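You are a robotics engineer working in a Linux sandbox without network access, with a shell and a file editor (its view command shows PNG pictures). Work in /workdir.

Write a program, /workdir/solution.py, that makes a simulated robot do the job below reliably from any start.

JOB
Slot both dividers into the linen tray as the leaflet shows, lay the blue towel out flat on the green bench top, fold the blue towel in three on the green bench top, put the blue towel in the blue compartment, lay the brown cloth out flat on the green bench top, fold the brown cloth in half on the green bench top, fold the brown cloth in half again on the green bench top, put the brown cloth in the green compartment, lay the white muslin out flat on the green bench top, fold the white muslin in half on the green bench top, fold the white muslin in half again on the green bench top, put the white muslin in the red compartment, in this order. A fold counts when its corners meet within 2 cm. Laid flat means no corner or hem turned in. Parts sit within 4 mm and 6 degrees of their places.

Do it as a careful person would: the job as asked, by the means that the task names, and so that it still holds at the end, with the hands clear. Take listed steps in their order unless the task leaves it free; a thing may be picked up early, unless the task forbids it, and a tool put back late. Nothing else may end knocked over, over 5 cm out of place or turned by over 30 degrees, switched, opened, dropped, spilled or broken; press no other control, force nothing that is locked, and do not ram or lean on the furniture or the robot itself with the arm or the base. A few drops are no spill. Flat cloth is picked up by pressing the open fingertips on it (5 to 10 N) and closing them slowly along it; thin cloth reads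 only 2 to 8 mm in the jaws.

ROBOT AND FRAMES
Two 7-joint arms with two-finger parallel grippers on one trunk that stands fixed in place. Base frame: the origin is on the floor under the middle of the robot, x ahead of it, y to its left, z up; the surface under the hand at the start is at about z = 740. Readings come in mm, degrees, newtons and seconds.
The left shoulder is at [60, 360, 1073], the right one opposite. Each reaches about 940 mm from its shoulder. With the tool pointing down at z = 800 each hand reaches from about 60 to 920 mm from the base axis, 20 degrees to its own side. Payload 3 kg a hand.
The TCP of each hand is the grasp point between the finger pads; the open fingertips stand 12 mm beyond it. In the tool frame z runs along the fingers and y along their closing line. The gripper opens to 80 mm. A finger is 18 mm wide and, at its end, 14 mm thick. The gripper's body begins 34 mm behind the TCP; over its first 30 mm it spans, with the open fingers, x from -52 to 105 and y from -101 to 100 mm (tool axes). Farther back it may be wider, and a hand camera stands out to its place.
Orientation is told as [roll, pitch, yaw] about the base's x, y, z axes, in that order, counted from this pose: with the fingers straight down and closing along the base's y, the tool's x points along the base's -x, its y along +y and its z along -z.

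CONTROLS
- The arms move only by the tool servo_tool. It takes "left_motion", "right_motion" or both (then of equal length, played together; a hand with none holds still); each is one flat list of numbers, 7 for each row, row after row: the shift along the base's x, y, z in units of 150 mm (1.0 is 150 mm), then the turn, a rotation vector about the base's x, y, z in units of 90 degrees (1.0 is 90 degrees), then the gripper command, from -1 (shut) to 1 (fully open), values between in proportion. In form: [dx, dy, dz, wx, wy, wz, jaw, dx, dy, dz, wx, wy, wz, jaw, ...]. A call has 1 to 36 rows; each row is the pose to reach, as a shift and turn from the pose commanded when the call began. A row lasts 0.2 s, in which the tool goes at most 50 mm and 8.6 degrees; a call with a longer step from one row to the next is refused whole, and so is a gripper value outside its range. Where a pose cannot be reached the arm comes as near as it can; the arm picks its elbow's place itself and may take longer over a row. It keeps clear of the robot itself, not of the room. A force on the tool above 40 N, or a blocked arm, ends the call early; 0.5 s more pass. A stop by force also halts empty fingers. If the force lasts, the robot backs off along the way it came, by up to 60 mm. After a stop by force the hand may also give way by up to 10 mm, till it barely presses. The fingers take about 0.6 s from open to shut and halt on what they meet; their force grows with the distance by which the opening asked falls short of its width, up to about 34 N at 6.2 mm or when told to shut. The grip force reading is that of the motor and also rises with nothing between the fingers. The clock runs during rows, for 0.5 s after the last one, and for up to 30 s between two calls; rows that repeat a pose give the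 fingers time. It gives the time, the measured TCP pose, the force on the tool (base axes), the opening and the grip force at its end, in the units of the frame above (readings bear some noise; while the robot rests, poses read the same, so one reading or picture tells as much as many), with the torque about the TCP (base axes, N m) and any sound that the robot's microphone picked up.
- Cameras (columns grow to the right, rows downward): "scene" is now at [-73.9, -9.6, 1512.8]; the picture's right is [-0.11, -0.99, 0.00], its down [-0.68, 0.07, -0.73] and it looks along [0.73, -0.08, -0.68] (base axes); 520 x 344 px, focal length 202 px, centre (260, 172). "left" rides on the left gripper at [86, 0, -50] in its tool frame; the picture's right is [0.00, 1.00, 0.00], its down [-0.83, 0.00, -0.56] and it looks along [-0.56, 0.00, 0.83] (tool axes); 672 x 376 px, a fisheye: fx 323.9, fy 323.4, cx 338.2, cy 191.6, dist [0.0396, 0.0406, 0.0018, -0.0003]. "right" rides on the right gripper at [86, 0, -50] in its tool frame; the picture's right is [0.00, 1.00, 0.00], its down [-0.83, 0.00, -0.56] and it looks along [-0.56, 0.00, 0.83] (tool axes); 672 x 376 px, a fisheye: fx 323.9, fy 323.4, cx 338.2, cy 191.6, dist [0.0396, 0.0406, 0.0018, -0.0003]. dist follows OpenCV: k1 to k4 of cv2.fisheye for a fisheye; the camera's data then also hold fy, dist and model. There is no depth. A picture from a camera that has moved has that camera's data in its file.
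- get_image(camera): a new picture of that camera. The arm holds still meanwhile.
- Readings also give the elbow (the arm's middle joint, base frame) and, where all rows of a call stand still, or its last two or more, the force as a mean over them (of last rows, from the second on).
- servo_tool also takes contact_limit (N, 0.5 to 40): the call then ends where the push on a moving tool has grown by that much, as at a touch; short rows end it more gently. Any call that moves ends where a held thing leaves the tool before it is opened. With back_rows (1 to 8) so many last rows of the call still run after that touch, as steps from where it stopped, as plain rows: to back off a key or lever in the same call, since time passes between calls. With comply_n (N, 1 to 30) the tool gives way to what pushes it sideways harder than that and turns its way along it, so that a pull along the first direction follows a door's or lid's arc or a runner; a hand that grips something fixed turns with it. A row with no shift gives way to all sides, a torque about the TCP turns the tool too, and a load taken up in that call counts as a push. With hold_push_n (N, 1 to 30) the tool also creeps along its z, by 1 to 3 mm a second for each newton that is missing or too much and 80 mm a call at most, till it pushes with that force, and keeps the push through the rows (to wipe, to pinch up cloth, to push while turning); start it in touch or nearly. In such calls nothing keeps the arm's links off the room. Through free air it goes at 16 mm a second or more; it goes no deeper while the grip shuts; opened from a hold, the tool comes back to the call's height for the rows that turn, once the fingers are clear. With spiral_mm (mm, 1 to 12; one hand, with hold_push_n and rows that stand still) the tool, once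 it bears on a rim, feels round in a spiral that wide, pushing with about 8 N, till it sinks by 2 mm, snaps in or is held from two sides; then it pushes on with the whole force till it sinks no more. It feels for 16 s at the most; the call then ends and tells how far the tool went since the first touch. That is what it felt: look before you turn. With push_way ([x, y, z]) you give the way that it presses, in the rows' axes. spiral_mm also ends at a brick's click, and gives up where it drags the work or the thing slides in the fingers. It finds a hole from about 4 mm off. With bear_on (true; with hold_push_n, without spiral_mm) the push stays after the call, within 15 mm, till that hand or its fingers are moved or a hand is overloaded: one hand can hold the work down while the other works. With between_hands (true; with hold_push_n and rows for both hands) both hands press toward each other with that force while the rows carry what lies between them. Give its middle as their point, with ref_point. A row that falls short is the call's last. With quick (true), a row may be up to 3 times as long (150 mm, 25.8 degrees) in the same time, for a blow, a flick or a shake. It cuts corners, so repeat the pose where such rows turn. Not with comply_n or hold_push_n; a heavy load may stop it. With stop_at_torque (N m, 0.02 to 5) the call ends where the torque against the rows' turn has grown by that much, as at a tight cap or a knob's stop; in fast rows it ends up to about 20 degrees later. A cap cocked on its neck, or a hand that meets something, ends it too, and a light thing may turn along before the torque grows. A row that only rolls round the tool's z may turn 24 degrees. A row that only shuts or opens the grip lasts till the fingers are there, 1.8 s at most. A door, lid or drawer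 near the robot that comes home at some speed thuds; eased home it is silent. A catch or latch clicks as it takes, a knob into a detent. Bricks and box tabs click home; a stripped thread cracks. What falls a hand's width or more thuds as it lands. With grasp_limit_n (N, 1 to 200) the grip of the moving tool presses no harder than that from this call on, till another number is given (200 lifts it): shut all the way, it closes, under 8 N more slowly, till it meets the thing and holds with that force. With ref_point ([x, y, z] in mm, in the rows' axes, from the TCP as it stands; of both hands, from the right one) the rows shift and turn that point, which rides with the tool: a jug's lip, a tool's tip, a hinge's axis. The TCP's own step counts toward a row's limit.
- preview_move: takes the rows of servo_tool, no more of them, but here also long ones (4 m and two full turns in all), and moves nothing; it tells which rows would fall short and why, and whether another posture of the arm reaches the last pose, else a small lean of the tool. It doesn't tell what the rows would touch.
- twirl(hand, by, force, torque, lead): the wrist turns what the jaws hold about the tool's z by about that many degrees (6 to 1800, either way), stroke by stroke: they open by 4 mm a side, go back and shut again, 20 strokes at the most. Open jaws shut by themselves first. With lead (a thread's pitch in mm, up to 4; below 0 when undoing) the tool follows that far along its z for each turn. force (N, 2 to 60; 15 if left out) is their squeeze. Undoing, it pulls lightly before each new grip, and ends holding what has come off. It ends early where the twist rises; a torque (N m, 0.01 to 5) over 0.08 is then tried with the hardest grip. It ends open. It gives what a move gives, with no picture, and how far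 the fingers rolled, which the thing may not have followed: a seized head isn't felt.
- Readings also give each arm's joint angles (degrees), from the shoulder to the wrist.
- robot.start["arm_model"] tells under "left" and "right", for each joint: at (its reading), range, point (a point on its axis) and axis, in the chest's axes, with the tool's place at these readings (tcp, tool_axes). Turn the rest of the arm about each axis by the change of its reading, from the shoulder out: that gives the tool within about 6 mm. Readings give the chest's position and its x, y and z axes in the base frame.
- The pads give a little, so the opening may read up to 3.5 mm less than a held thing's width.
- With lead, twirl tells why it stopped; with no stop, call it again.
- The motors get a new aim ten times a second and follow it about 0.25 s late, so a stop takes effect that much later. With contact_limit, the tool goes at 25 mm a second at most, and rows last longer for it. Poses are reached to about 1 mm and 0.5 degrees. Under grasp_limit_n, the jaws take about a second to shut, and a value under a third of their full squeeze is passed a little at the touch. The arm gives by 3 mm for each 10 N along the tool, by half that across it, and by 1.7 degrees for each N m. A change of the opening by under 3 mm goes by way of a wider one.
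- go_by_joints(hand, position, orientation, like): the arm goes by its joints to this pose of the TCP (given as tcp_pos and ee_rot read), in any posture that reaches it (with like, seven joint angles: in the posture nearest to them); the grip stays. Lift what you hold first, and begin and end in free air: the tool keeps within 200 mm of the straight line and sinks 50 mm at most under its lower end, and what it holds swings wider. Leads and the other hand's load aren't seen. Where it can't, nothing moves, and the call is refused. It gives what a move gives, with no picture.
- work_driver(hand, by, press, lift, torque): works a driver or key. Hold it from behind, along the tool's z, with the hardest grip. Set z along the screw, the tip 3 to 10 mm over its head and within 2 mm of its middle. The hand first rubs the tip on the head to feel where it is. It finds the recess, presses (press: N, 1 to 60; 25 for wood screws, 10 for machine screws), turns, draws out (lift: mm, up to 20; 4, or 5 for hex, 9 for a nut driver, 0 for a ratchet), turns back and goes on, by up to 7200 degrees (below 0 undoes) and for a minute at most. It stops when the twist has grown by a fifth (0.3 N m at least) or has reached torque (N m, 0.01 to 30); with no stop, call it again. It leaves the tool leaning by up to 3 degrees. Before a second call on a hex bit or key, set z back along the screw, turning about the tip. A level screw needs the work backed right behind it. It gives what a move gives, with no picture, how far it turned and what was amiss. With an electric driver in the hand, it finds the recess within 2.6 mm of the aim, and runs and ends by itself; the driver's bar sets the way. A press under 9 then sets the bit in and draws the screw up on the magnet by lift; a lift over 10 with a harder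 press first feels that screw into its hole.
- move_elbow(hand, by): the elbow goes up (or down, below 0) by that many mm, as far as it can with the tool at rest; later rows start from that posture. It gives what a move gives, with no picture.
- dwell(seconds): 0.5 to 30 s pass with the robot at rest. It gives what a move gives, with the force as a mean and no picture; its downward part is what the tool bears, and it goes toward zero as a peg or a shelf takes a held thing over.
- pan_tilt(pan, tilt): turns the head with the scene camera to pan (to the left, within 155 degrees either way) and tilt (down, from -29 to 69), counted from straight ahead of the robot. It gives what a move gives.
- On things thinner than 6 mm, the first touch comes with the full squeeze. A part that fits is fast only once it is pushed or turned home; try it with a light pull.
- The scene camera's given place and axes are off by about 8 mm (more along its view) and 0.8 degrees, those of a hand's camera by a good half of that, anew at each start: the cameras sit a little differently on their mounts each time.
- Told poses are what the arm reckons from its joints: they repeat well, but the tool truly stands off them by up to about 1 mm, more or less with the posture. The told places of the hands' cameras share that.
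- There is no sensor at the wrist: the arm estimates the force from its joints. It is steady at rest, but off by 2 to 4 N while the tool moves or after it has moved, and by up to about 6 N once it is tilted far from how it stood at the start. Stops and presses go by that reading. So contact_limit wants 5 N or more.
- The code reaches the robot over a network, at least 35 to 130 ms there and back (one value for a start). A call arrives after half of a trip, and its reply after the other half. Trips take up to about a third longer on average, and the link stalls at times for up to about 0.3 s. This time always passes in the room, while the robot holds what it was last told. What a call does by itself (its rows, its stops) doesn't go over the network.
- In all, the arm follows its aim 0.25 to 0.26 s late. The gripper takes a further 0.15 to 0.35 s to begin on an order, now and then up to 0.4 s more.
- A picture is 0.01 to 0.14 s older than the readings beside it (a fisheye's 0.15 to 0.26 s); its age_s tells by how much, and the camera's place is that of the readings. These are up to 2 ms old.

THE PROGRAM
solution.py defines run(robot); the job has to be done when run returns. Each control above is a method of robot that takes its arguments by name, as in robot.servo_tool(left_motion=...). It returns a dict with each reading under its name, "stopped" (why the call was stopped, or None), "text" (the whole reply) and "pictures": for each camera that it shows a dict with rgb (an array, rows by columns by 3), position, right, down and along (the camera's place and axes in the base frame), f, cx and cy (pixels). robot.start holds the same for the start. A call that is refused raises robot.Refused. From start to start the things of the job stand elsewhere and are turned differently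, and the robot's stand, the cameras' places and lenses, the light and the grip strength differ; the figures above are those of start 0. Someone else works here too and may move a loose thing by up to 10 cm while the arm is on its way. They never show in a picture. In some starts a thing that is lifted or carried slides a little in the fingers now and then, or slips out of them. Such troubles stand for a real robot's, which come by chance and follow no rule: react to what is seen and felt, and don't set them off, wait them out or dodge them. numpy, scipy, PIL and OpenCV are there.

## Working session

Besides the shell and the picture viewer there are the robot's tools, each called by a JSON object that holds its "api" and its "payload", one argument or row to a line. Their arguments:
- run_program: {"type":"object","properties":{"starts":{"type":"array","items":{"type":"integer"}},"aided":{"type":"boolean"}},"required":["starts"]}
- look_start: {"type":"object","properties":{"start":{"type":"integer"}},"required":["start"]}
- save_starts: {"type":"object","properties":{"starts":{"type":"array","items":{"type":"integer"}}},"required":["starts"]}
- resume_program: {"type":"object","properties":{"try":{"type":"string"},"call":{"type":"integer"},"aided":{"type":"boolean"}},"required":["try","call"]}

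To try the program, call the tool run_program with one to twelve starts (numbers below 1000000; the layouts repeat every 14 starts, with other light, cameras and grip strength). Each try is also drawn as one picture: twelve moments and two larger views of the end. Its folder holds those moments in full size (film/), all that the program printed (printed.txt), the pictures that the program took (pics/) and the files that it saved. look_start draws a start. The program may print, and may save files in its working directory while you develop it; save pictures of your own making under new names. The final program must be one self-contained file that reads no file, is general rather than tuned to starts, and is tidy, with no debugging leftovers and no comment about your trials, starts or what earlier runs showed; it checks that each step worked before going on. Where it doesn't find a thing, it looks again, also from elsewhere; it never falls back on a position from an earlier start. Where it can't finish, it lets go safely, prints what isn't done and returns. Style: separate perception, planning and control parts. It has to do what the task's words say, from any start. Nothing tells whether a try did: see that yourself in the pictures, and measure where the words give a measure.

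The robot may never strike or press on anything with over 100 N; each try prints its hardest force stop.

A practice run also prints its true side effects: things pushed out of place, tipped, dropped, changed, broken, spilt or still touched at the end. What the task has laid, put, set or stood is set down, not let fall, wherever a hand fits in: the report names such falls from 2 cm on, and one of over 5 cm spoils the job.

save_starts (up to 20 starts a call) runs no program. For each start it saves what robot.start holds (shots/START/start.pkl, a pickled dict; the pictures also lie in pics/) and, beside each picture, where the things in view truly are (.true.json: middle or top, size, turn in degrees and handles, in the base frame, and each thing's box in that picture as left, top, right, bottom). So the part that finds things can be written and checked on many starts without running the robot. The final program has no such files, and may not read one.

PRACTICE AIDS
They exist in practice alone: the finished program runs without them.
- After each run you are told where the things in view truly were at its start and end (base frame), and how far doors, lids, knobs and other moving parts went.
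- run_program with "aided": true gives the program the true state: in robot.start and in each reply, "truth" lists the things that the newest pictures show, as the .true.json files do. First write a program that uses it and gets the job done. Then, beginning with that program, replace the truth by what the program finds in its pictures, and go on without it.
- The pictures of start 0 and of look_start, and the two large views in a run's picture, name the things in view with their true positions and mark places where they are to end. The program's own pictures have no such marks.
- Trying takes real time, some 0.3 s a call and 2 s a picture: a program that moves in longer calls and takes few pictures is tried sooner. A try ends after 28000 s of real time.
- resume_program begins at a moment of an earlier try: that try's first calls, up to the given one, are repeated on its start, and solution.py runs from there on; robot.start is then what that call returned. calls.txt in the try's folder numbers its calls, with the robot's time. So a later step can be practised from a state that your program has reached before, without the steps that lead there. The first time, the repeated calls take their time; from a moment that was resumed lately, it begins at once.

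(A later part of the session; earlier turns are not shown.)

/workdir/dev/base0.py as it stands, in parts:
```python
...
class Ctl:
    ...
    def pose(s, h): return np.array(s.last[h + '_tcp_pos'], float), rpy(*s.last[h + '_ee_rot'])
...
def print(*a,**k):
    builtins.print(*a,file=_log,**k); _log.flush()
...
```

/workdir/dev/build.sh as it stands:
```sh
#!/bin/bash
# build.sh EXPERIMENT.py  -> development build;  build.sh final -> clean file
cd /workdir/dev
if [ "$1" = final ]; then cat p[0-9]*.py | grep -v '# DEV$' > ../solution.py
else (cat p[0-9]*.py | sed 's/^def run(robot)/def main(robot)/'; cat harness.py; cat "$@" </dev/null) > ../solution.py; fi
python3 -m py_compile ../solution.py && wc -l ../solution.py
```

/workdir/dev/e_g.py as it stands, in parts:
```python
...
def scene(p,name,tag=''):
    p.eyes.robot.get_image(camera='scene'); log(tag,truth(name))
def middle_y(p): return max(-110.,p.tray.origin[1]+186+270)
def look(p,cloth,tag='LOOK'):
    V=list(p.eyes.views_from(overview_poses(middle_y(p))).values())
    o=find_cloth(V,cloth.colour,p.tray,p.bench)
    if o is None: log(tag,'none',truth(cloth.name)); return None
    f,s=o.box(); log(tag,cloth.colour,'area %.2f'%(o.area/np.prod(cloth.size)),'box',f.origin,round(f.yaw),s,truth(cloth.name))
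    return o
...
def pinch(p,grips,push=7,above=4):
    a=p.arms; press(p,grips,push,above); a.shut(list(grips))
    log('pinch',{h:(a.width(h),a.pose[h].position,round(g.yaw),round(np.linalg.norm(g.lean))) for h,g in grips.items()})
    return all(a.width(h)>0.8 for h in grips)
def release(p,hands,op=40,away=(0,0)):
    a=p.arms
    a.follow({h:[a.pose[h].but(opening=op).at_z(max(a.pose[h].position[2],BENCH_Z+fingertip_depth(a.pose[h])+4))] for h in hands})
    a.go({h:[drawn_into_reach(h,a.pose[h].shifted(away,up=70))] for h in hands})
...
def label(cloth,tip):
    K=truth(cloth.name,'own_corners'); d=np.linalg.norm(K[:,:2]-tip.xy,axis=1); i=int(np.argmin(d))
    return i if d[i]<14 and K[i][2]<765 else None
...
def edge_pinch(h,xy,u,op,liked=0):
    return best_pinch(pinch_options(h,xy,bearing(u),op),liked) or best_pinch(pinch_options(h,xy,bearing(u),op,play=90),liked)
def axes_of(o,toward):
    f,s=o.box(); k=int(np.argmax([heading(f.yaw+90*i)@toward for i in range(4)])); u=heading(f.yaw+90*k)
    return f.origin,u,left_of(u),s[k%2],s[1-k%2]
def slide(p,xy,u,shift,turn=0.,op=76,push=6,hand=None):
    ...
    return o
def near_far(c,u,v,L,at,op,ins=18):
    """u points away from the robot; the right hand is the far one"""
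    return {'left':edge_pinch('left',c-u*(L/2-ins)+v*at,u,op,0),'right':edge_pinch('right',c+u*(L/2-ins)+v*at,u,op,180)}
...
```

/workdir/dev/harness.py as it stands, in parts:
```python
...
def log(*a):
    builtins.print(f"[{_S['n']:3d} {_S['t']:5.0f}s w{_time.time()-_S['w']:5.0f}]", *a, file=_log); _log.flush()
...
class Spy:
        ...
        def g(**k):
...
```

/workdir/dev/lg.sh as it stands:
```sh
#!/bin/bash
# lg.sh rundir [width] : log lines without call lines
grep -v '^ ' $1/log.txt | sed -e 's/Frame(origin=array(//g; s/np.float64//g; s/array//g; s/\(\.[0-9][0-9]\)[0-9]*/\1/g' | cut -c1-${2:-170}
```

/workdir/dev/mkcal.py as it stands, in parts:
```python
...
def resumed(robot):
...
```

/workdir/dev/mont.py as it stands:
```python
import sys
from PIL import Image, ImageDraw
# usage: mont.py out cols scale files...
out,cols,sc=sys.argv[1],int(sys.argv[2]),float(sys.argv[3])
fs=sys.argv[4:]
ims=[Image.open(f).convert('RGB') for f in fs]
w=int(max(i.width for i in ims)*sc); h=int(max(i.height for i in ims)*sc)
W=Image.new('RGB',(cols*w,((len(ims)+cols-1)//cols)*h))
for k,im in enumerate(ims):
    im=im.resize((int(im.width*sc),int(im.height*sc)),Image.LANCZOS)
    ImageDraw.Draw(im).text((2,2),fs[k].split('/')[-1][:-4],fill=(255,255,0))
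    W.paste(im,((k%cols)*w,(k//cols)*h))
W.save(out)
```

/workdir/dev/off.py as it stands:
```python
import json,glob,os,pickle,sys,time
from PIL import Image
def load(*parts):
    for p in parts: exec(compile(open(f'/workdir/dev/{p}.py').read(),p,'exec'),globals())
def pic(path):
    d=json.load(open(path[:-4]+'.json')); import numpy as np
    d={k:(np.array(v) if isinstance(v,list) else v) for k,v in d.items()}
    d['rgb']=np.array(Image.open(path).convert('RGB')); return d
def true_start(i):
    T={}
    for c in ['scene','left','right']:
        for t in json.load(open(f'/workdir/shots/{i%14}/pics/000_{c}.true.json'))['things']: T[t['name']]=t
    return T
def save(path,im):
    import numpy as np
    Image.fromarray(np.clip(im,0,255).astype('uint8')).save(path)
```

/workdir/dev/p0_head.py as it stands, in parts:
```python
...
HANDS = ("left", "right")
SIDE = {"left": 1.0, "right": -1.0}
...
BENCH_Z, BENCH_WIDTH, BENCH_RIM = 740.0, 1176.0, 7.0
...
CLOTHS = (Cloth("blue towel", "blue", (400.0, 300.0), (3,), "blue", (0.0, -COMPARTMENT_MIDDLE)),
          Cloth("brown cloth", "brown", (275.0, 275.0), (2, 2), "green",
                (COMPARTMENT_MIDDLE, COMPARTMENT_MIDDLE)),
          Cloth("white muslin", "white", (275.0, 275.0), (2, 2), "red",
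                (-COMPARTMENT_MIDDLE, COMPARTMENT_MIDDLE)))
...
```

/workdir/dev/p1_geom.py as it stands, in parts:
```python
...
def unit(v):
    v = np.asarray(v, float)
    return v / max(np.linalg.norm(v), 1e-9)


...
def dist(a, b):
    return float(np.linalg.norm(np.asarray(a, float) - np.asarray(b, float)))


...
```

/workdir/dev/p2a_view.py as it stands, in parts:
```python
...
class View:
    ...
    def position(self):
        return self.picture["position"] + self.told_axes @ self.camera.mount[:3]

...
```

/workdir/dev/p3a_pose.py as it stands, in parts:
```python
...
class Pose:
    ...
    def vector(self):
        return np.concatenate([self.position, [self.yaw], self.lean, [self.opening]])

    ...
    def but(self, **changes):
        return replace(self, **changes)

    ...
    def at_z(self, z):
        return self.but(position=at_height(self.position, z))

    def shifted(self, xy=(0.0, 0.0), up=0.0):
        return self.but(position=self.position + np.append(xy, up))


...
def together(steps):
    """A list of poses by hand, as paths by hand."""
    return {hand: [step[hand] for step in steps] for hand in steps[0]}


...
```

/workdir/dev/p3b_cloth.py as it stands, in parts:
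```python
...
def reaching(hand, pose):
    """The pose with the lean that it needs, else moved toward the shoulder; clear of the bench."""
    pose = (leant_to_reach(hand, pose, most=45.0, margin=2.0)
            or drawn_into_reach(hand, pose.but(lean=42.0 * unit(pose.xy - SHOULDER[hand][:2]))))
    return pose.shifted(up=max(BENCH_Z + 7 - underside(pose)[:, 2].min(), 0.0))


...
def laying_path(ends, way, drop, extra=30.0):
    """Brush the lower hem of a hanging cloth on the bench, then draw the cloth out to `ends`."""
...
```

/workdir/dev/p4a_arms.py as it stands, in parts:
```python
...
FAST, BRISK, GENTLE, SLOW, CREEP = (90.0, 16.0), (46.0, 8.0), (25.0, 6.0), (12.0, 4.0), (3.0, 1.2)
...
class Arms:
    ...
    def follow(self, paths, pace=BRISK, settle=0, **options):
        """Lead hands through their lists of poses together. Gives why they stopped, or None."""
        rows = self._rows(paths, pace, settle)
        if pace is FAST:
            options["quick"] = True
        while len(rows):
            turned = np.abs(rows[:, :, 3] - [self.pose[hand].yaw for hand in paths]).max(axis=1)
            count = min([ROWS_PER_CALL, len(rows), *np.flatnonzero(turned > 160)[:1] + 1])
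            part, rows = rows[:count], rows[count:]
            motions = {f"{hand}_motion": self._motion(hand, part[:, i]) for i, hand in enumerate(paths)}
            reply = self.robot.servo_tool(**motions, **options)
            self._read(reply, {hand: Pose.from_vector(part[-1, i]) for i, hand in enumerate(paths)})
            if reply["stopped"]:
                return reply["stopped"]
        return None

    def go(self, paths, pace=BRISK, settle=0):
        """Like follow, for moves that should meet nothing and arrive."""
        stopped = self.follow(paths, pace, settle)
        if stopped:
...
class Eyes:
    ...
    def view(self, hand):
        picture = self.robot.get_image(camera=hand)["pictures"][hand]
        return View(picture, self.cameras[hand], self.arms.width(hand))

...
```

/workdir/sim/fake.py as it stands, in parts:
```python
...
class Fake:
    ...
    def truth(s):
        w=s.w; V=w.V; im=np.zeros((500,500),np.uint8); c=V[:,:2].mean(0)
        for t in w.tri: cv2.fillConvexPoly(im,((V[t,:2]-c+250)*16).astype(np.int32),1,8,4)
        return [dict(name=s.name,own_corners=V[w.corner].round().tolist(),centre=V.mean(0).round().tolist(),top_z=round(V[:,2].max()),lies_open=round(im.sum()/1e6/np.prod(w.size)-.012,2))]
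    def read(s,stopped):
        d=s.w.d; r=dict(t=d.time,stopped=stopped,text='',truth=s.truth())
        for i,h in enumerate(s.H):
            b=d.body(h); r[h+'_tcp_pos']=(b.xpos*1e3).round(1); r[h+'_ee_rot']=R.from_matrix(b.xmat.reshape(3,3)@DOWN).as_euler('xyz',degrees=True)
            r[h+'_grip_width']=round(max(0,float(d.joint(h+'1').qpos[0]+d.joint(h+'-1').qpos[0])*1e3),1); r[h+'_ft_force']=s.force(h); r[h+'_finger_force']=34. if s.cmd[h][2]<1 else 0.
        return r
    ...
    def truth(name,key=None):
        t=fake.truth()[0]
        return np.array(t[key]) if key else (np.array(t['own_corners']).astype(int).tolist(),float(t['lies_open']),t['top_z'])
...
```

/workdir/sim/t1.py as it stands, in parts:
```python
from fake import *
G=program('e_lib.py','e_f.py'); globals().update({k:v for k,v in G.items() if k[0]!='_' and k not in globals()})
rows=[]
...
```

```bash
cd /workdir; ls runs/015_start1/film runs/015_start3/film; dev/lg.sh runs/015_start1 150 | grep '\] tray' | head -20; sed -n 14,32p runs/015_start1/log.txt | cut -c1-220; sed -n '/def match_tray/,/^def /p;' dev/p2b_tray.py | head -5; ls v | head -50
```

```text
runs/015_start1/film:
00_0s.png
01_20s.png
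02_55s.png
03_72s.png
04_106s.png
05_129s.png
06_165s.png
07_206s.png
08_244s.png
09_292s.png
10_330s.png
11_364s.png

runs/015_start3/film:
00_0s.png
01_23s.png
02_56s.png
03_73s.png
04_107s.png
05_129s.png
06_160s.png
07_201s.png
08_238s.png
09_268s.png
10_298s.png
11_334s.png
[ 18    20s w   64] tray [ 755.6, -473.3]), yaw=(-0.06)) {'centre': [756.0, -475.0, 760.0], 'yaw': -90.0, 'tilt': 0}
[ 34    66s w  210] tray [ 766. , -474.9]), yaw=(-0.28)) {'centre': [766.0, -476.0, 760.0], 'yaw': -90.0, 'tilt': 0}
[ 38    72s w  221] tray [ 765.2, -474.7]), yaw=(-0.38)) {'centre': [766.0, -476.0, 760.0], 'yaw': -90.0, 'tilt': 0}
[ 54   119s w  343] tray [ 774.9, -476. ]), yaw=(-0.73)) {'centre': [775.0, -477.0, 760.0], 'yaw': -91.0, 'tilt': 0}
[ 58   124s w  357] tray [ 774.7, -475.3]), yaw=(-0.80)) {'centre': [775.0, -477.0, 760.0], 'yaw': -91.0, 'tilt': 0}
[ 69   143s w  390] tray [ 774.9, -476. ]), yaw=(-0.74)) {'centre': [775.0, -477.0, 760.0], 'yaw': -91.0, 'tilt': 0}
[ 73   148s w  401] tray [ 774.7, -475.1]), yaw=(-0.84)) {'centre': [775.0, -477.0, 760.0], 'yaw': -91.0, 'tilt': 0}
[ 89   193s w  509] tray [ 784.7, -476. ]), yaw=(-1.28)) {'centre': [785.0, -477.0, 760.0], 'yaw': -91.0, 'tilt': 0}
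[ 93   199s w  523] tray [ 785.1, -476.6]), yaw=(-1.57)) {'centre': [785.0, -477.0, 760.0], 'yaw': -91.0, 'tilt': 0}
[106   224s w  585] tray [ 787.1, -475.2]), yaw=(-1.37)) {'centre': [787.0, -476.0, 760.0], 'yaw': -91.0, 'tilt': 0}
[111   231s w  600] tray [ 786. , -476.1]), yaw=(-1.52)) {'centre': [787.0, -476.0, 760.0], 'yaw': -91.0, 'tilt': 0}
[123   256s w  664] tray [ 786.5, -477.9]), yaw=(-1.33)) {'centre': [787.0, -479.0, 760.0], 'yaw': -91.0, 'tilt': 0}
[ 20    22s w   71] fine Frame(origin=array([ 765.8, -243.1]), yaw=np.float64(-2.5499771259202935)) {'centre': [767.0, -244.0, 761.0], 'yaw': -93.0, 'tilt': 0}
   .  21   25.3 9 {'quick': True} l[ 569.   540.5 1128.1][ 0. 16.  0.] F[-0. -1.  2.] w80.1 g0 r[ 738.6 -242.5  823.6][  0.   0. 177.] F[-1.  1.  0.] w42.1 g0 
   .  22   28.1 4 {'contact_limit': 15} r[ 738.1 -241.3  772.6][  0.   0. 177.] F[-2. -0. -1.] w42.1 g0 
   .  23   29.9 1  r[ 738.1 -241.3  772.6][  0.   0. 177.] F[-2.  0. -1.] w9.6 g45 
   .  24   32.4 9  r[ 724.3 -473.3  835.5][  0.  -3. 180.] F[ 0.  0. -1.] w9.6 g45 
   .  25   36.1 15 {'contact_limit': 14} r[ 730.7 -473.5  814.3][ -0.  -0. 180.] F[-2. -1. -1.] w9.6 g45 
[ 25    36s w  108] entered [ 0.7 -0.2  0.3]
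   .  26   37.8 4 {'contact_limit': 8} r[ 730.3 -473.8  798.6][ -0.  -0. 180.] F[-0. -1.  2.] w9.6 g45 STOP stopped in row 3 (right hand): the force on the tool changed by as much as was asked; the commanded pose now l
[ 26    38s w  113] sunk [ 2.7 -0.5 19.6]
   .  27   55.0 4 {'hold_push_n': 12, 'spiral_mm': 4} r[ 731.  -473.2  798.4][  0.   0. 180.] F[-1. -2.  9.] w9.6 g45 
[ 27    55s w  174] spiral [ 3.4  0.1 19.4]
   .  28   57.7 9  r[ 764.6 -243.2  796.7][ -0.  -0. 178.] F[ 0.  0. -0.] w9.6 g45 
   .  29   59.5 3 {'contact_limit': 18} r[ 766.6 -242.6  772.4][ -0.   1. 177.] F[-3. -2. 11.] w9.6 g45 
[ 29    60s w  191] SETBACK the long divider did not find its slots
   .  30   60.5 2  l[ 568.8  540.8 1131. ][ 0. 16.  0.] F[0. 0. 1.] w80.1 g0 r[ 766.1 -243.8  770.1][  0.   0. 177.] F[-1. -0. -1.] w39.5 g0 
   .  31   61.9 3  r[ 765.8 -243.1  890. ][  0.   0. 177.] F[-0.  0.  1.] w39.5 g0 
   .  32   64.7 11 {'quick': True} l[ 568.9  540.8 1130.9][ 0. 16.  0.] F[ 1. -0. -0.] w80.1 g0 r[ 712.3 -330.   987.8][ 2.  2. 14.] F[-1.  1.  1.] w79.6 g0 
   .  33   66.3 5 {'quick': True} l[ 568.8  540.8 1131. ][ 0. 16.  0.] F[-0. -0. -0.] w80.1 g0 r[ 696.6 -355.  1013.6][  0.   4. -30.] F[ 0.  1. -0.] w79.6 g0 
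[ 34    66s w  210] tray Frame(origin=array([ 766. , -474.9]), yaw=np.float64(-0.28276719860996613)) {'centre': [766.0, -476.0, 760.0], 'yaw': -90.0, 'tilt': 0}
def match_tray(view, tray, search):
    eye = tray.local(view.position)
    wall_share = (TRAY_RIM_Z - TRAY_FLOOR_Z) / (view.position[2] - TRAY_FLOOR_Z)
    matches = []
    for name, box in PATCHES.items():
a.png
m.png
scenes0.png
scenes1.png
scenes2.png
```

```bash
cd /workdir; python3 dev/mont.py v/m.png 2 1.4 runs/015_start1/film/02_55s.png runs/015_start1/film/04_106s.png runs/015_start3/film/04_107s.png runs/015_start1/film/06_165s.png; python3 -c "
from PIL import Image; print(Image.open('/workdir/v/m.png').size)"
```

```text
(1792, 1120)
```

View /workdir/v/m.png

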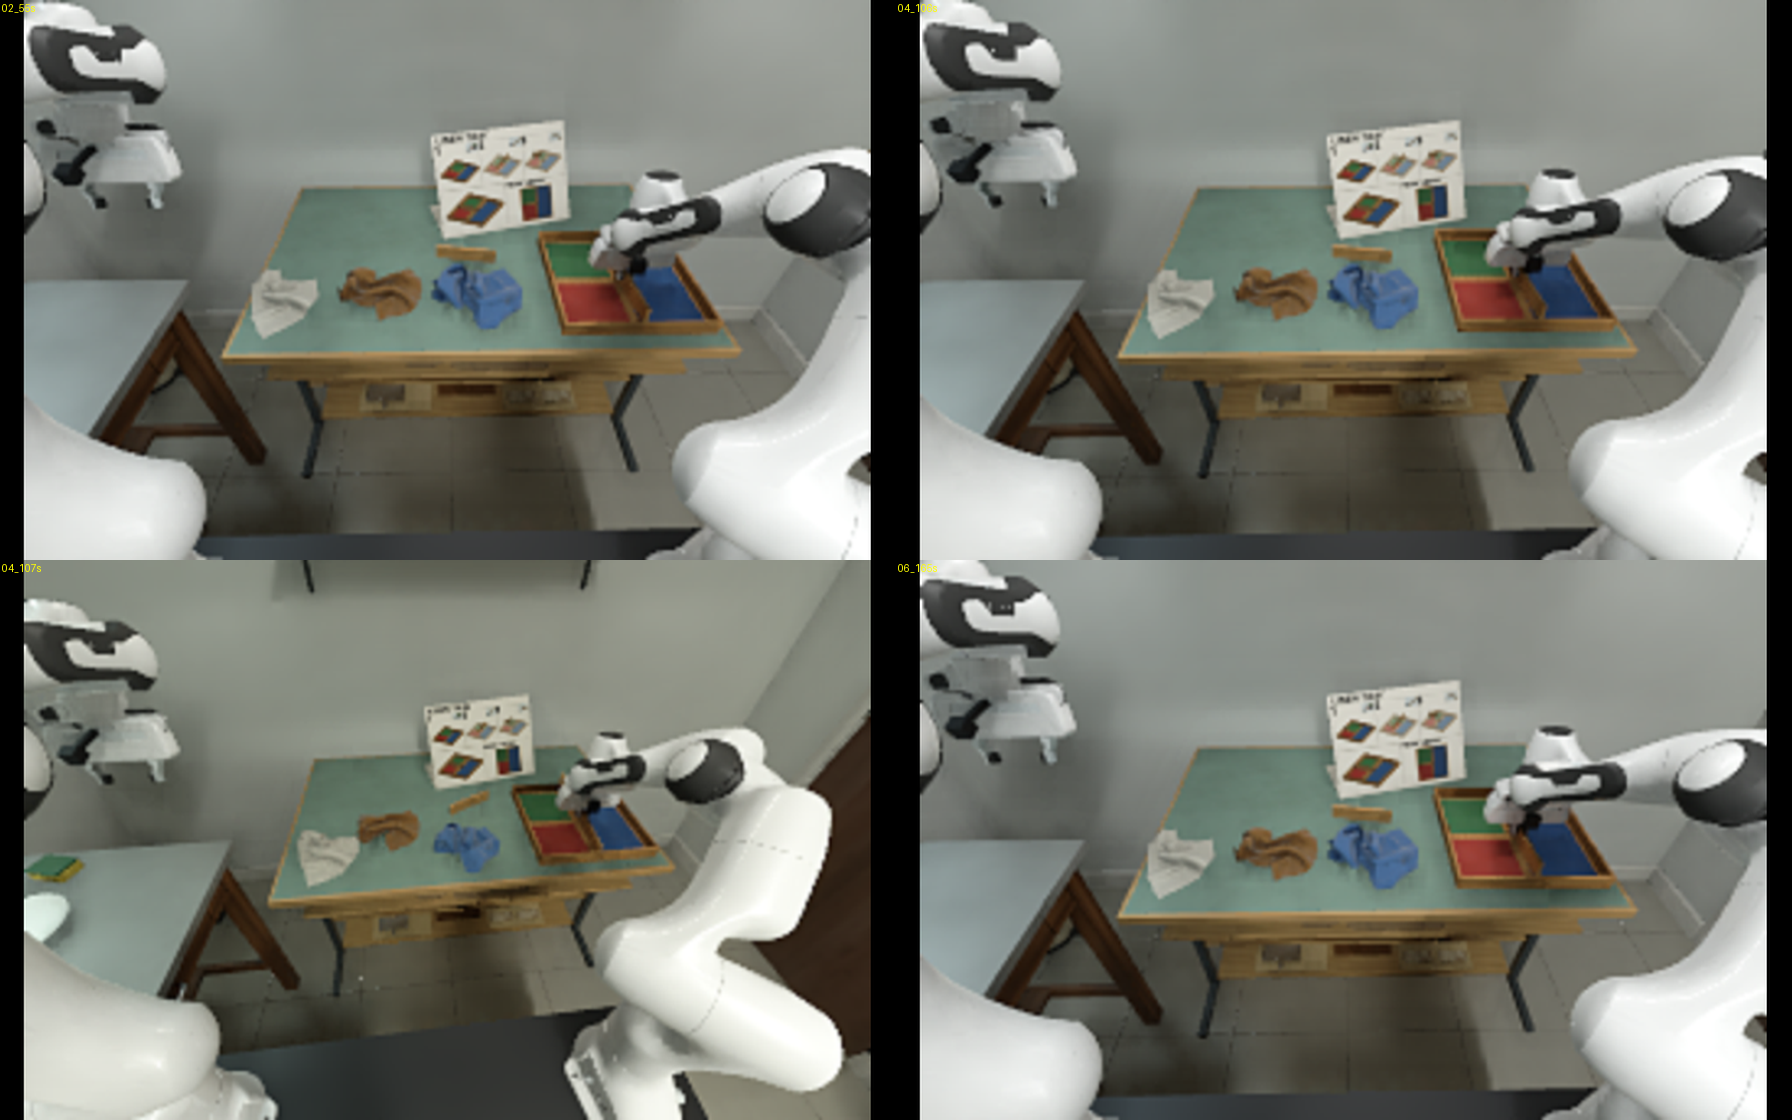

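```bash
cd /workdir; cat dev/seq.py dev/ds.py; python3 dev/seq.py v/m.png 190 1.0 '015_start5:-2~' '015_start11:-2~' '015_start10:-2~' '015_start2:-2~' 2>&1 | tail -3
```

```text
# seq.py out colour|auto half scale run... : one row per run, the overview pictures
__name__='x'
exec(open('/workdir/dev/t_seg.py').read())
out,half,sc=sys.argv[1],float(sys.argv[2]),float(sys.argv[3]); rows=[]
import re
for spec in sys.argv[4:]:
    run,_,sl=spec.partition(':'); run='runs/'+run
    tray,bench,cams,es=load_run(run); r=[]
    L={int(m.group(1)):m.group(2) for m in re.finditer(r'^\[ *(\d+) [^\]]*\] (?:LOOK|FOLD\d) (\w+)',open(run+'/log.txt').read(),re.M)}
    P=[(a,b) for a,b in overview_pairs(es) if b['call'] in L]
    if sl: P=eval('P['+sl.replace('~',':')+']')
    for a,b in P:
        c=[c for c in CLOTHS if c.colour==L[b['call']]][0]; V=[view_of(e,cams) for e in (a,b)]; o=find_cloth(V,c.colour,tray,bench)
        im=draw(o,V[0] if o.middle[1]>0 else V[1],b['truth'].get(c.name),half,sc,tips=[t for t in o.tips() if t.angle<140]); cv2.putText(im,f"{run[-8:]} {b['call']}",(2,10),0,0.35,(0,0,0),1); r.append(im)
    rows.append(np.hstack(r))
W=max(r.shape[1] for r in rows); save(out,np.vstack([np.pad(r,((0,2),(0,W-r.shape[1]),(0,0))) for r in rows]))
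exec(open('/workdir/dev/off.py').read())
def load_run(run):
    """-> tray, bench, list of (call, cam, View, truth)"""
    t,b,c=pickle.load(open(f'{run}/cal.pkl','rb'))
    cams={}
    for h in c: cams[h]=Camera(); cams[h].__dict__.update(c[h])
    files=[f for f in sorted(glob.glob(f'{run}/pics/*.png'),key=lambda f:int(os.path.basename(f).split('_')[0])) if not os.path.basename(f).startswith('000')]
    lines=[l.split(' ',2) for l in open(f'{run}/truth.txt')] if os.path.exists(f'{run}/truth.txt') else []
    out=[]
    for i,f in enumerate(files):
        cam=f[:-4].split('_')[-1]
        tr=json.loads(lines[i][2]) if i<len(lines) else {}
        out.append(dict(file=f,call=int(lines[i][0]) if i<len(lines) else -1,cam=cam,truth=tr))
    return Frame(**t),Frame(**b),cams,out
def view_of(e,cams,op=80): return View(pic(e['file']),cams[e['cam']],op)
def overview_pairs(es):
    P=[]
    for a,b in zip(es,es[1:]):
        if a['cam']=='left' and b['cam']=='right':
            pa=json.load(open(a['file'][:-4]+'.json'))['position']; pb=json.load(open(b['file'][:-4]+'.json'))['position']
            if abs(pa[2]-pb[2])<40 and abs(pa[0]-pb[0])<70 and 200<pa[1]-pb[1]<450: P.append((a,b))
    return P
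```

```bash
cd /workdir; python3 dev/seq.py v/m.png 190 1.1 '015_start5:-3~' '015_start11:-3~' '015_start9:-9~-6' 2>&1 | tail -3; python3 -c "
from PIL import Image; print(Image.open('/workdir/v/m.png').size)"
```

```text
(1254, 1260)
```

View /workdir/v/m.png

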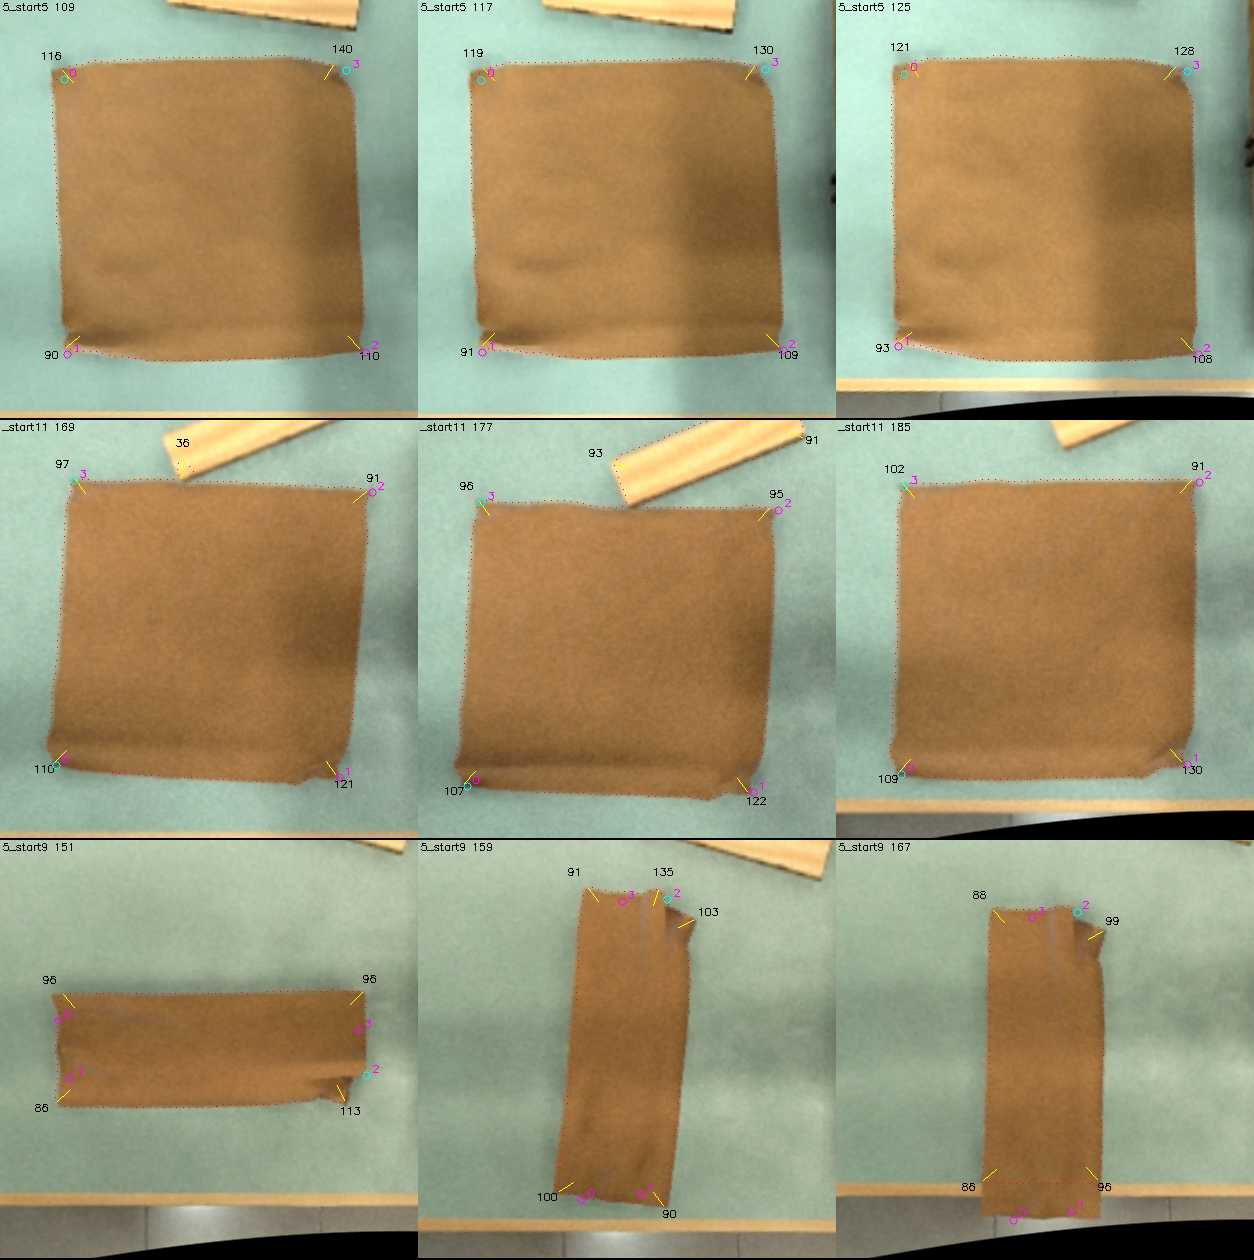

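```bash
cd /workdir; cat dev/mkcal.py dev/e_cal.py | cut -c1-260; sed -n '55,72p' runs/015_start6/calls.txt | cut -c1-120; grep -n 'overhang' runs/015_start9/log.txt | cut -c1-220; grep -n 'LOOK' runs/015_start2/log.txt | tail -3 | cut -c1-60; sed -n '111,124p' runs/015_start2/calls.txt | cut -c1-100
```

```text
# mkcal.py : embed calibrations of the newest runs, by layout, for resumed experiments
import pickle,sys,glob,re
out={}
for run in sys.argv[1:]:
    t,b,c=pickle.load(open(f'/workdir/runs/{run}/cal.pkl','rb'))
    L=lambda d:{k:(v.tolist() if hasattr(v,'tolist') else v) for k,v in d.items()}
    times={int(l.split()[0]):float(l.split()[1]) for l in open(f'/workdir/runs/{run}/calls.txt') if l[0].isdigit()}
    out[run]=(L(t),L(b),{h:L(x) for h,x in c.items()},sorted(set(times.values())))
open('/workdir/dev/e_cal.py','w').write('CAL='+repr(out)+'''
def resumed(robot):
    run=min(CAL,key=lambda r:min(abs(t-robot.start['t']) for t in CAL[r][3])+(0 if HINT is None else 9*(HINT(robot) not in r)))
    t,b,c,_=CAL[run]; p=Workplace(robot)
    A=lambda d:{k:(np.array(v) if isinstance(v,list) else v) for k,v in d.items()}
    p.tray=Frame(**A(t)); p.bench=Frame(**A(b))
    for h in c: p.eyes.cameras[h].__dict__.update(A(c[h]))
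    for h in HANDS: p.arms.pose[h]=p.arms.pose[h].but(yaw=wrap(p.arms.pose[h].yaw+60*SIDE[h])-60*SIDE[h])
    __import__("pickle").dump((p.tray.__dict__, p.bench.__dict__, {h: c.__dict__ for h, c in p.eyes.cameras.items()}), open("cal.pkl", "wb"))
    log('RESUMED',run,robot.start['t']); return p,run
HINT=None
''')
CAL={'012_start8': ({'origin': [757.0919161621686, -576.4253523149783], 'yaw': 0.03923814663579487}, {'origin': [539.9990516335051, 391.7699608378705], 'yaw': 0.08073846262541659}, {'left': {'mount': [0.8120964967774722, -5.2922902466051065, -1.391876108089027
def resumed(robot):
    run=min(CAL,key=lambda r:min(abs(t-robot.start['t']) for t in CAL[r][3])+(0 if HINT is None else 9*(HINT(robot) not in r)))
    t,b,c,_=CAL[run]; p=Workplace(robot)
    A=lambda d:{k:(np.array(v) if isinstance(v,list) else v) for k,v in d.items()}
    p.tray=Frame(**A(t)); p.bench=Frame(**A(b))
    for h in c: p.eyes.cameras[h].__dict__.update(A(c[h]))
    for h in HANDS: p.arms.pose[h]=p.arms.pose[h].but(yaw=wrap(p.arms.pose[h].yaw+60*SIDE[h])-60*SIDE[h])
    __import__("pickle").dump((p.tray.__dict__, p.bench.__dict__, {h: c.__dict__ for h, c in p.eyes.cameras.items()}), open("cal.pkl", "wb"))
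    log('RESUMED',run,robot.start['t']); return p,run
HINT=None
55 91.6 s servo_tool
56 92.8 s servo_tool
57 95.4 s servo_tool
58 95.5 s get_image
59 95.6 s get_image
60 98.3 s servo_tool
61 99.5 s servo_tool
62 100.7 s servo_tool
63 102.5 s servo_tool
64 103.5 s servo_tool
65 106.0 s servo_tool
66 106.1 s get_image
67 106.2 s get_image
68 108.8 s servo_tool
69 110.0 s servo_tool
70 111.2 s servo_tool
71 112.6 s servo_tool
72 113.6 s servo_tool
140:[143   229s w 1108] overhang None {'left': (2.1, array([-3.1, -0.8,  0. ])), 'right': (2.1, array([-1.9, -0.3,  0.6]))}
182:[189   293s w 1380] overhang None {'right': (10.1, array([-2.6,  0.2, -0.5]))}
213:[222   336s w 1542] overhang None {'right': (0.0, array([-0.8, -0.3,  0.5]))}
120:[113   200s w  780] LOOK blue area 0.98 box [692.2 -95.4
129:[123   214s w  821] LOOK blue area 1.00 box [745.4 -95.1
138:[131   224s w  857] LOOK blue area 0.99 box [ 704. -103.
111 200.1 s servo_tool
112 200.2 s get_image
113 200.2 s get_image
114 203.2 s servo_tool
115 204.5 s servo_tool
116 205.7 s servo_tool
117 206.8 s servo_tool
118 208.8 s servo_tool
119 209.8 s servo_tool
120 212.8 s servo_tool
121 213.9 s servo_tool
122 214.0 s get_image
123 214.0 s get_image
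124 216.7 s servo_tool
```

```bash
cd /workdir/dev; python3 mkcal.py 015_start6 015_start2 015_start11 015_start10
python3 - <<'E'
s=open('e_g.py').read()
i=s.index('def near_far'); open('e_lib.py','w').write(s[:i].replace("def middle_y(p): return max(-110.,p.tray.origin[1]+186+270)","def middle_y(p): return Y0")+"Y0=0.0\n")
s=open('p4a_arms.py').read()
s=s.replace('''            if reply["stopped"]:
                return reply["stopped"]
        return None
''','''            if reply["stopped"]:
                return reply["stopped"]
            if len(rows) and any(dist(self.pose[hand].vector[:6], part[-1, i, :6]) > 15
                                 for i, hand in enumerate(paths)):
                return "a hand fell short on its way"
        return None
''')
open('p4a_arms.py','w').write(s)
E
cat > e_h.py <<'E'
def cams(p,name,tag,hands=HANDS):
    for h in hands: p.eyes.view(h)
    scene(p,name,tag)
def true_box(cloth):
    m,s,t=cv2.minAreaRect(truth(cloth.name,'own_corners')[:,:2].astype(np.float32)); return np.array(m)
def ridge(p,name,G,way,drop,shift,lean=20,z=28,push=7,stretch=0,extra=30):
    a=p.arms; H=list(G)
    if not pinch(p,G,push=push): log('MISSED')
    out={h:(unit(G[h].xy-np.mean([g.xy for g in G.values()],0))*stretch if len(H)>1 else 0*X) for h in H}
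    E={h:a.pose[h].shifted(shift+out[h]).at_z(BENCH_Z+z).but(lean=np.array(G[h].lean)-way*lean,opening=0.0) for h in H}
    S=laying_path(E,way,drop,extra); up={h:reaching(h,a.pose[h].shifted(out[h]).at_z(S[0][h].position[2])) for h in H}
    a.go(together([up]),GENTLE); cams(p,name,'up')
    a.go(together(S),GENTLE); cams(p,name,'down'); release(p,H,30,way*10)
def sides(c,u,v,W,at,op,ins=18):
    return {h:edge_pinch(h,c+u*at+SIDE[h]*v*(W/2-ins),v,op,-90*SIDE[h]) for h in HANDS}
def main(robot):
    p,run=resumed(robot); cloth=CLOTHS[1]; name=cloth.name; scene(p,name)
    c=true_box(cloth); slide(p,c+[0,105],Y,np.array([700,10])-c)
    o=look(p,cloth); c,u,v,L,W=axes_of(o,X)
    ridge(p,name,sides(c,u,v,W,0,54),-u,107,-u*70,stretch=1)
    o=look(p,cloth,'FOLD1'); c,u,v,L,W=axes_of(o,Y)
    ridge(p,name,{'right':edge_pinch('right',c,v,54,0)},-u,107,-u*70,push=9)
    o=look(p,cloth,'FOLD2')
E
./build.sh e_lib.py e_cal.py e_h.py
```

```text
1414 ../solution.py
```

{"api": "resume_program", "payload": {
  "try": "015_start6",
  "call": 67,
  "aided": true
}}

```text
start 6: the program ran to its end; ended at 164 s after 44 calls; force stops 0; side effects: none; picture: runs/016_start6/film.png
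truly, at the start (base frame, mm): long divider middle [764.0, -382.0, 761.0], turned -92.0 degrees; short divider middle [856.0, -245.0, 761.0], turned 2.0 degrees; blue towel middle [674.0, -221.0, 760.0], its own corners [[748.0, -128.0, 741.0], [649.0, -179.0, 741.0], [621.0, -246.0, 788.0], [773.0, -281.0, 741.0]], 25% lying open; green bench top top [913.0, -245.0, 740.0], turned -90.0 degrees; blue compartment top [756.0, -716.0, 746.0], turned -90.0 degrees; brown cloth middle [731.0, 2.0, 755.0], its own corners [[795.0, 43.0, 741.0], [662.0, 82.0, 762.0], [634.0, 1.0, 741.0], [830.0, -86.0, 741.0]], 36% lying open; green compartment top [847.0, -533.0, 746.0], turned -90.0 degrees; white muslin middle [729.0, 286.0, 755.0], its own corners [[780.0, 300.0, 741.0], [715.0, 338.0, 741.0], [590.0, 276.0, 741.0], [794.0, 214.0, 741.0]], 31% lying open; red compartment top [664.0, -533.0, 746.0], turned -90.0 degrees
truly, at the end (base frame, mm): long divider middle [764.0, -382.0, 761.0], turned -92.0 degrees; short divider middle [880.0, -244.0, 745.0], turned -179.0 degrees; blue towel middle [782.0, -725.0, 775.0], its own corners [[815.0, -765.0, 747.0], [737.0, -737.0, 747.0], [640.0, -728.0, 762.0], [834.0, -786.0, 754.0]], 15% lying open; green bench top top [913.0, -245.0, 740.0], turned -90.0 degrees; blue compartment top [756.0, -716.0, 746.0], turned -90.0 degrees; brown cloth middle [677.0, -21.0, 752.0], its own corners [[743.0, 41.0, 741.0], [739.0, 40.0, 742.0], [743.0, 22.0, 752.0], [704.0, -20.0, 741.0]], 23% lying open; green compartment top [847.0, -533.0, 746.0], turned -90.0 degrees; white muslin middle [729.0, 286.0, 755.0], its own corners [[780.0, 300.0, 741.0], [715.0, 338.0, 741.0], [590.0, 276.0, 741.0], [794.0, 214.0, 741.0]], 31%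 lying open; red compartment top [664.0, -533.0, 746.0], turned -90.0 degrees
truly, parts that move: gift box left front ear turns from 90 (shut) to 0 (open) degrees: -0 at the start, -0 to -0 on the way, -0 at the end; gift box left side turns from 90 (shut) to 0 (open) degrees: 0 at the start, 0 to 0 on the way, 0 at the end; gift box left back ear turns from 90 (shut) to 0 (open) degrees: 0 at the start, 0 to 0 on the way, 0 at the end; gift box left lid wing turns from 90 (shut) to 0 (open) degrees: 0 at the start, 0 to 0 on the way, 0 at the end
```

```bash
cd /workdir; dev/lg.sh runs/016_start6 220; ls runs/016_start6/pics; python3 dev/mont.py v/m.png 4 0.62 $(ls runs/016_start6/pics/*.png | tail -20)
```

```text
[  0     0s w  308] RESUMED 015_start6 106.2
[  1     0s w  309]  ([[864, 29, 741], [598, 21, 741], [592, -238, 741], [855, -238, 741]], 0.95, 751.0)
[  9   118s w  344] LOOK brown area 0.96 box [702.2   3. ] 89 [278.8 269.9] ([[837, 138, 741], [571, 132, 741], [566, -129, 741], [827, -130, 741]], 0.96, 752.0)
[ 13   126s w  364] pinch {'left': (8.7, ([704.5, 123.5, 753.4]), -91, 0), 'right': (9.9, ([ 700.3, -117.3,  753.2]), 89, 0)}
[ 17   128s w  375] up ([[690, 138, 748], [688, 133, 742], [675, -129, 741], [687, -128, 753]], 0.13, 872.0)
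[ 21   132s w  411] down ([[743, 138, 741], [749, 128, 741], [711, -133, 741], [727, -133, 741]], 0.41, 774.0)
[ 26   138s w  431] FOLD1 brown area 0.48 box [676.7   4.3] 86 [279.5 138.7] ([[745, 137, 741], [751, 128, 741], [710, -131, 741], [726, -131, 741]], 0.49, 758.0)
[ 31   152s w  468] pinch {'right': (2.4, ([677.1,   5.1, 754.1]), -4, 0)}
[ 35   154s w  485] up ([[745, 20, 761], [733, 23, 753], [747, -24, 757], [734, -38, 764]], 0.12, 879.0)
[ 39   158s w  512] down ([[743, 40, 741], [739, 39, 742], [743, 22, 751], [704, -20, 741]], 0.22, 777.0)
[ 44   163s w  523] FOLD2 brown area 0.22 box [675.1 -17.2] 81 [139.  138.6] ([[743, 41, 741], [739, 40, 742], [743, 22, 752], [704, -20, 741]], 0.23, 777.0)
[ 44   163s w  523] END
085_right.json
085_right.png
086_scene.json
086_scene.png
094_left.json
094_left.png
095_right.json
095_right.png
103_left.json
103_left.png
104_right.json
104_right.png
105_scene.json
105_scene.png
107_left.json
107_left.png
108_right.json
108_right.png
109_scene.json
109_scene.png
113_left.json
113_left.png
114_right.json
114_right.png
123_left.json
123_left.png
124_right.json
124_right.png
125_scene.json
125_scene.png
127_left.json
127_left.png
128_right.json
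128_right.png
129_scene.json
129_scene.png
133_left.json
133_left.png
134_right.json
134_right.png
```

View /workdir/v/m.png

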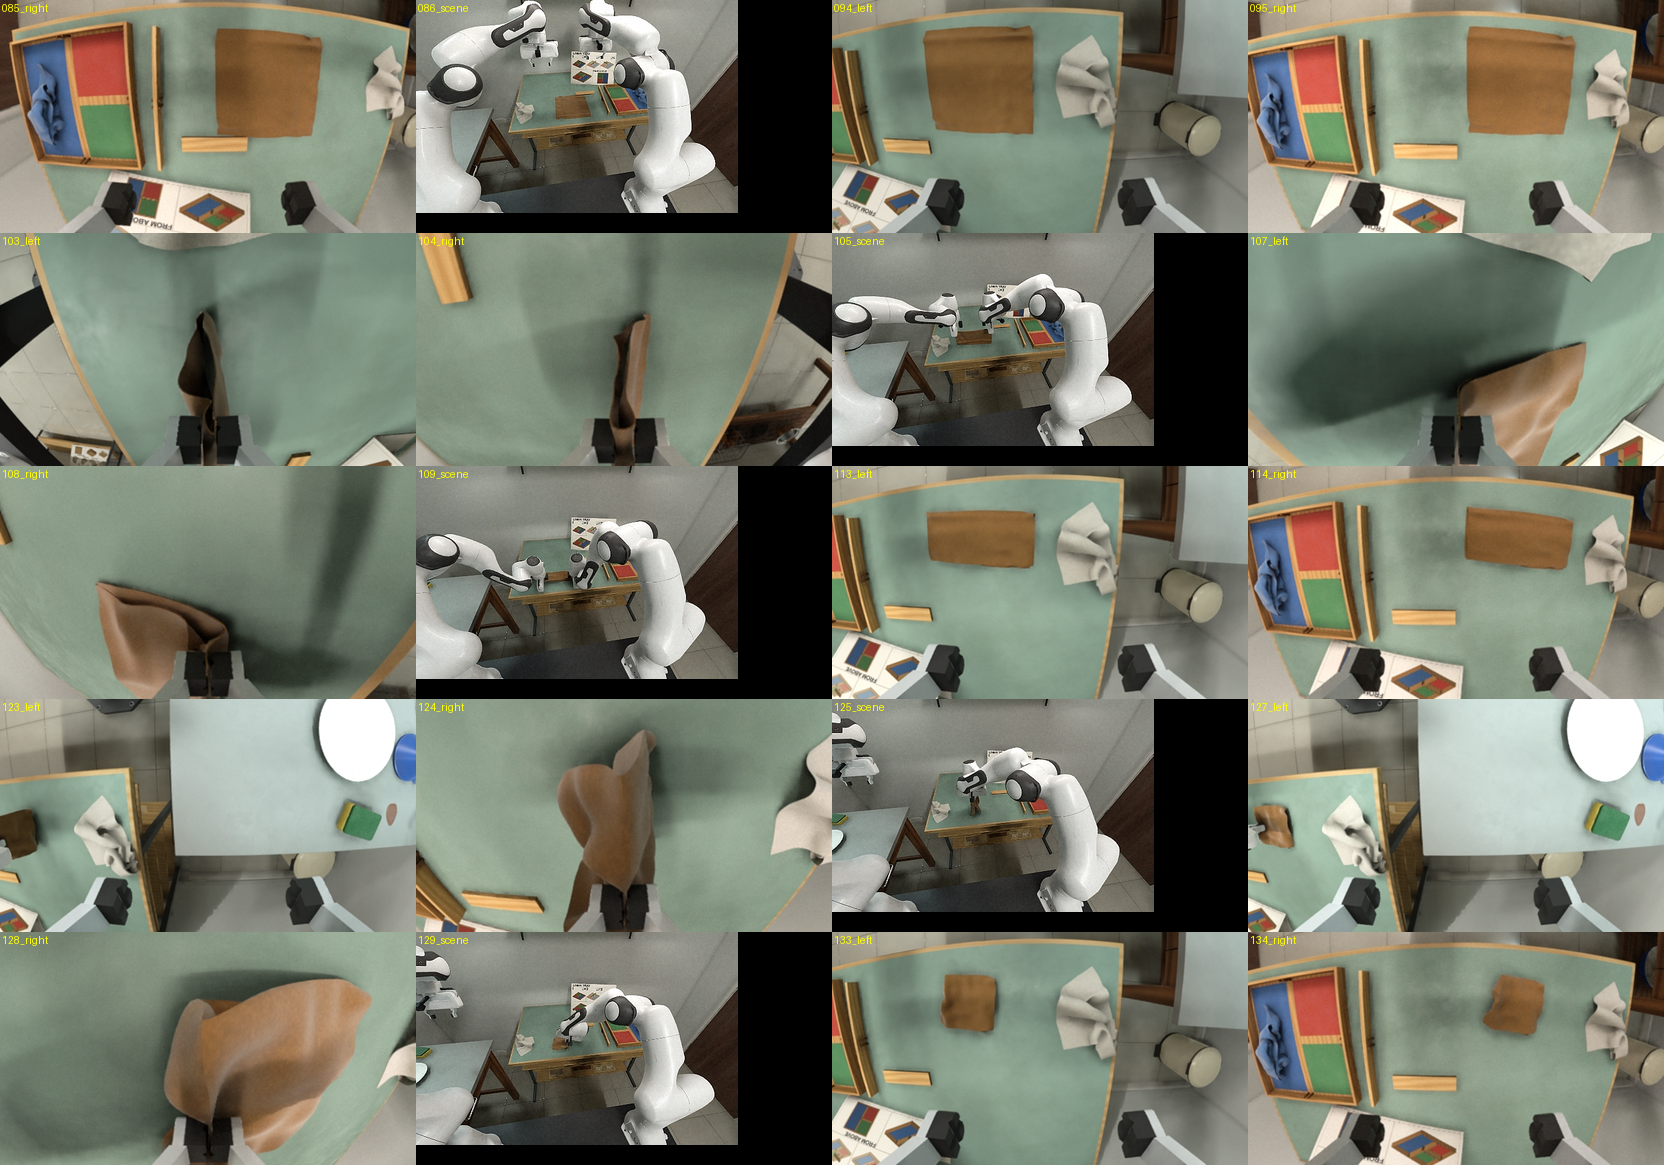

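```bash
cd /workdir; python3 - <<'E'
import cv2,numpy as np
R='/workdir/runs/016_start6/pics/'
def crop(f,x0,y0,x1,y1,s):
    return cv2.resize(cv2.imread(R+f)[y0:y1,x0:x1],None,fx=s,fy=s,interpolation=cv2.INTER_CUBIC)
a=crop('113_left.png',135,50,355,190,3.6); b=crop('114_right.png',330,50,550,190,3.6)
c=crop('107_left.png',300,150,564,376,2.2); d=crop('108_right.png',130,150,394,376,2.2); e=crop('104_right.png',240,120,432,376,2.2)[:c.shape[0]]
r1=np.hstack([a,b]); r2=np.hstack([c,d,e]); W=max(r1.shape[1],r2.shape[1])
cv2.imwrite('/workdir/v/m.png',np.vstack([np.pad(r,((0,0),(0,W-r.shape[1]),(0,0))) for r in (r1,r2)]))
E
grep -n '^   \.' runs/016_start6/log.txt | sed -n '8,16p' | cut -c1-220; tail -3 runs/016_start6/calls.txt
```

```text
11:   .  11  122.0 3  l[704.7 123.8 755.8][ -0.   0. -91.] F[-0. -3.  0.] w54.0 g0 r[ 700.2 -117.9  755.5][ 0. -0. 89.] F[-2.  3.  2.] w54.0 g0 
12:   .  12  123.2 3 {'hold_push_n': 7, 'push_way': [0, 0, -1]} l[704.9 123.9 753.3][  0.   0. -91.] F[ 1. -1.  7.] w54.0 g0 r[ 700.5 -117.4  753.2][ 0.  0. 89.] F[0. 4. 7.] w54.0 g0 
13:   .  13  126.3 1  l[704.5 123.5 753.4][  0.  -0. -91.] F[ 1. -2.  8.] w8.7 g32 r[ 700.3 -117.3  753.2][-0.  0. 89.] F[0. 3. 6.] w9.9 g31 
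15:   .  14  127.9 5  l[703.7 124.8 868.5][  0.  -0. -91.] F[-1.  2. -1.] w7.2 g28 r[ 699.4 -118.9  869.3][ 0.  0. 89.] F[ 0.  4. -2.] w9.9 g31 
17:   .  18  132.3 17  l[634.4 126.7 768.6][ 20.  -0. -91.] F[-0. -0. -1.] w2.4 g13 r[ 631.1 -116.9  768.9][-20.  -0.  89.] F[-1.  1. -1.] w2.4 g7 
19:   .  22  133.9 1  l[634.9 126.2 768.3][ 20.  -0. -91.] F[ 1.  0. -1.] w30.3 g0 r[ 630.6 -116.9  768.5][-20.  -0.  89.] F[0. 1. 0.] w30.3 g0 
20:   .  23  135.6 2  l[625.  126.6 838.6][ 20.  -0. -91.] F[-1.  0. -0.] w30.3 g0 r[ 620.9 -117.1  837.7][-20.  -0.  89.] F[ 2. -1.  1.] w30.3 g0 
21:   .  24  138.4 10 {'quick': True} l[ 705.2  157.1 1148.2][-0. 16. -0.] F[ 0. -2. -2.] w80.1 g0 r[ 704.7 -156.7 1148.1][ 0. 16.  0.] F[-0.  3.  1.] w79.8 g0 
23:   .  27  141.3 8 {'quick': True} l[ 568.   540.2 1128. ][ 0. 16.  0.] F[-2. -1.  1.] w80.1 g0 r[677.1   3.7 817.4][-0.  0. -4.] F[1. 3. 0.] w53.7 g0 
109 163.4 s servo_tool
110 163.5 s get_image
111 163.6 s get_image
```

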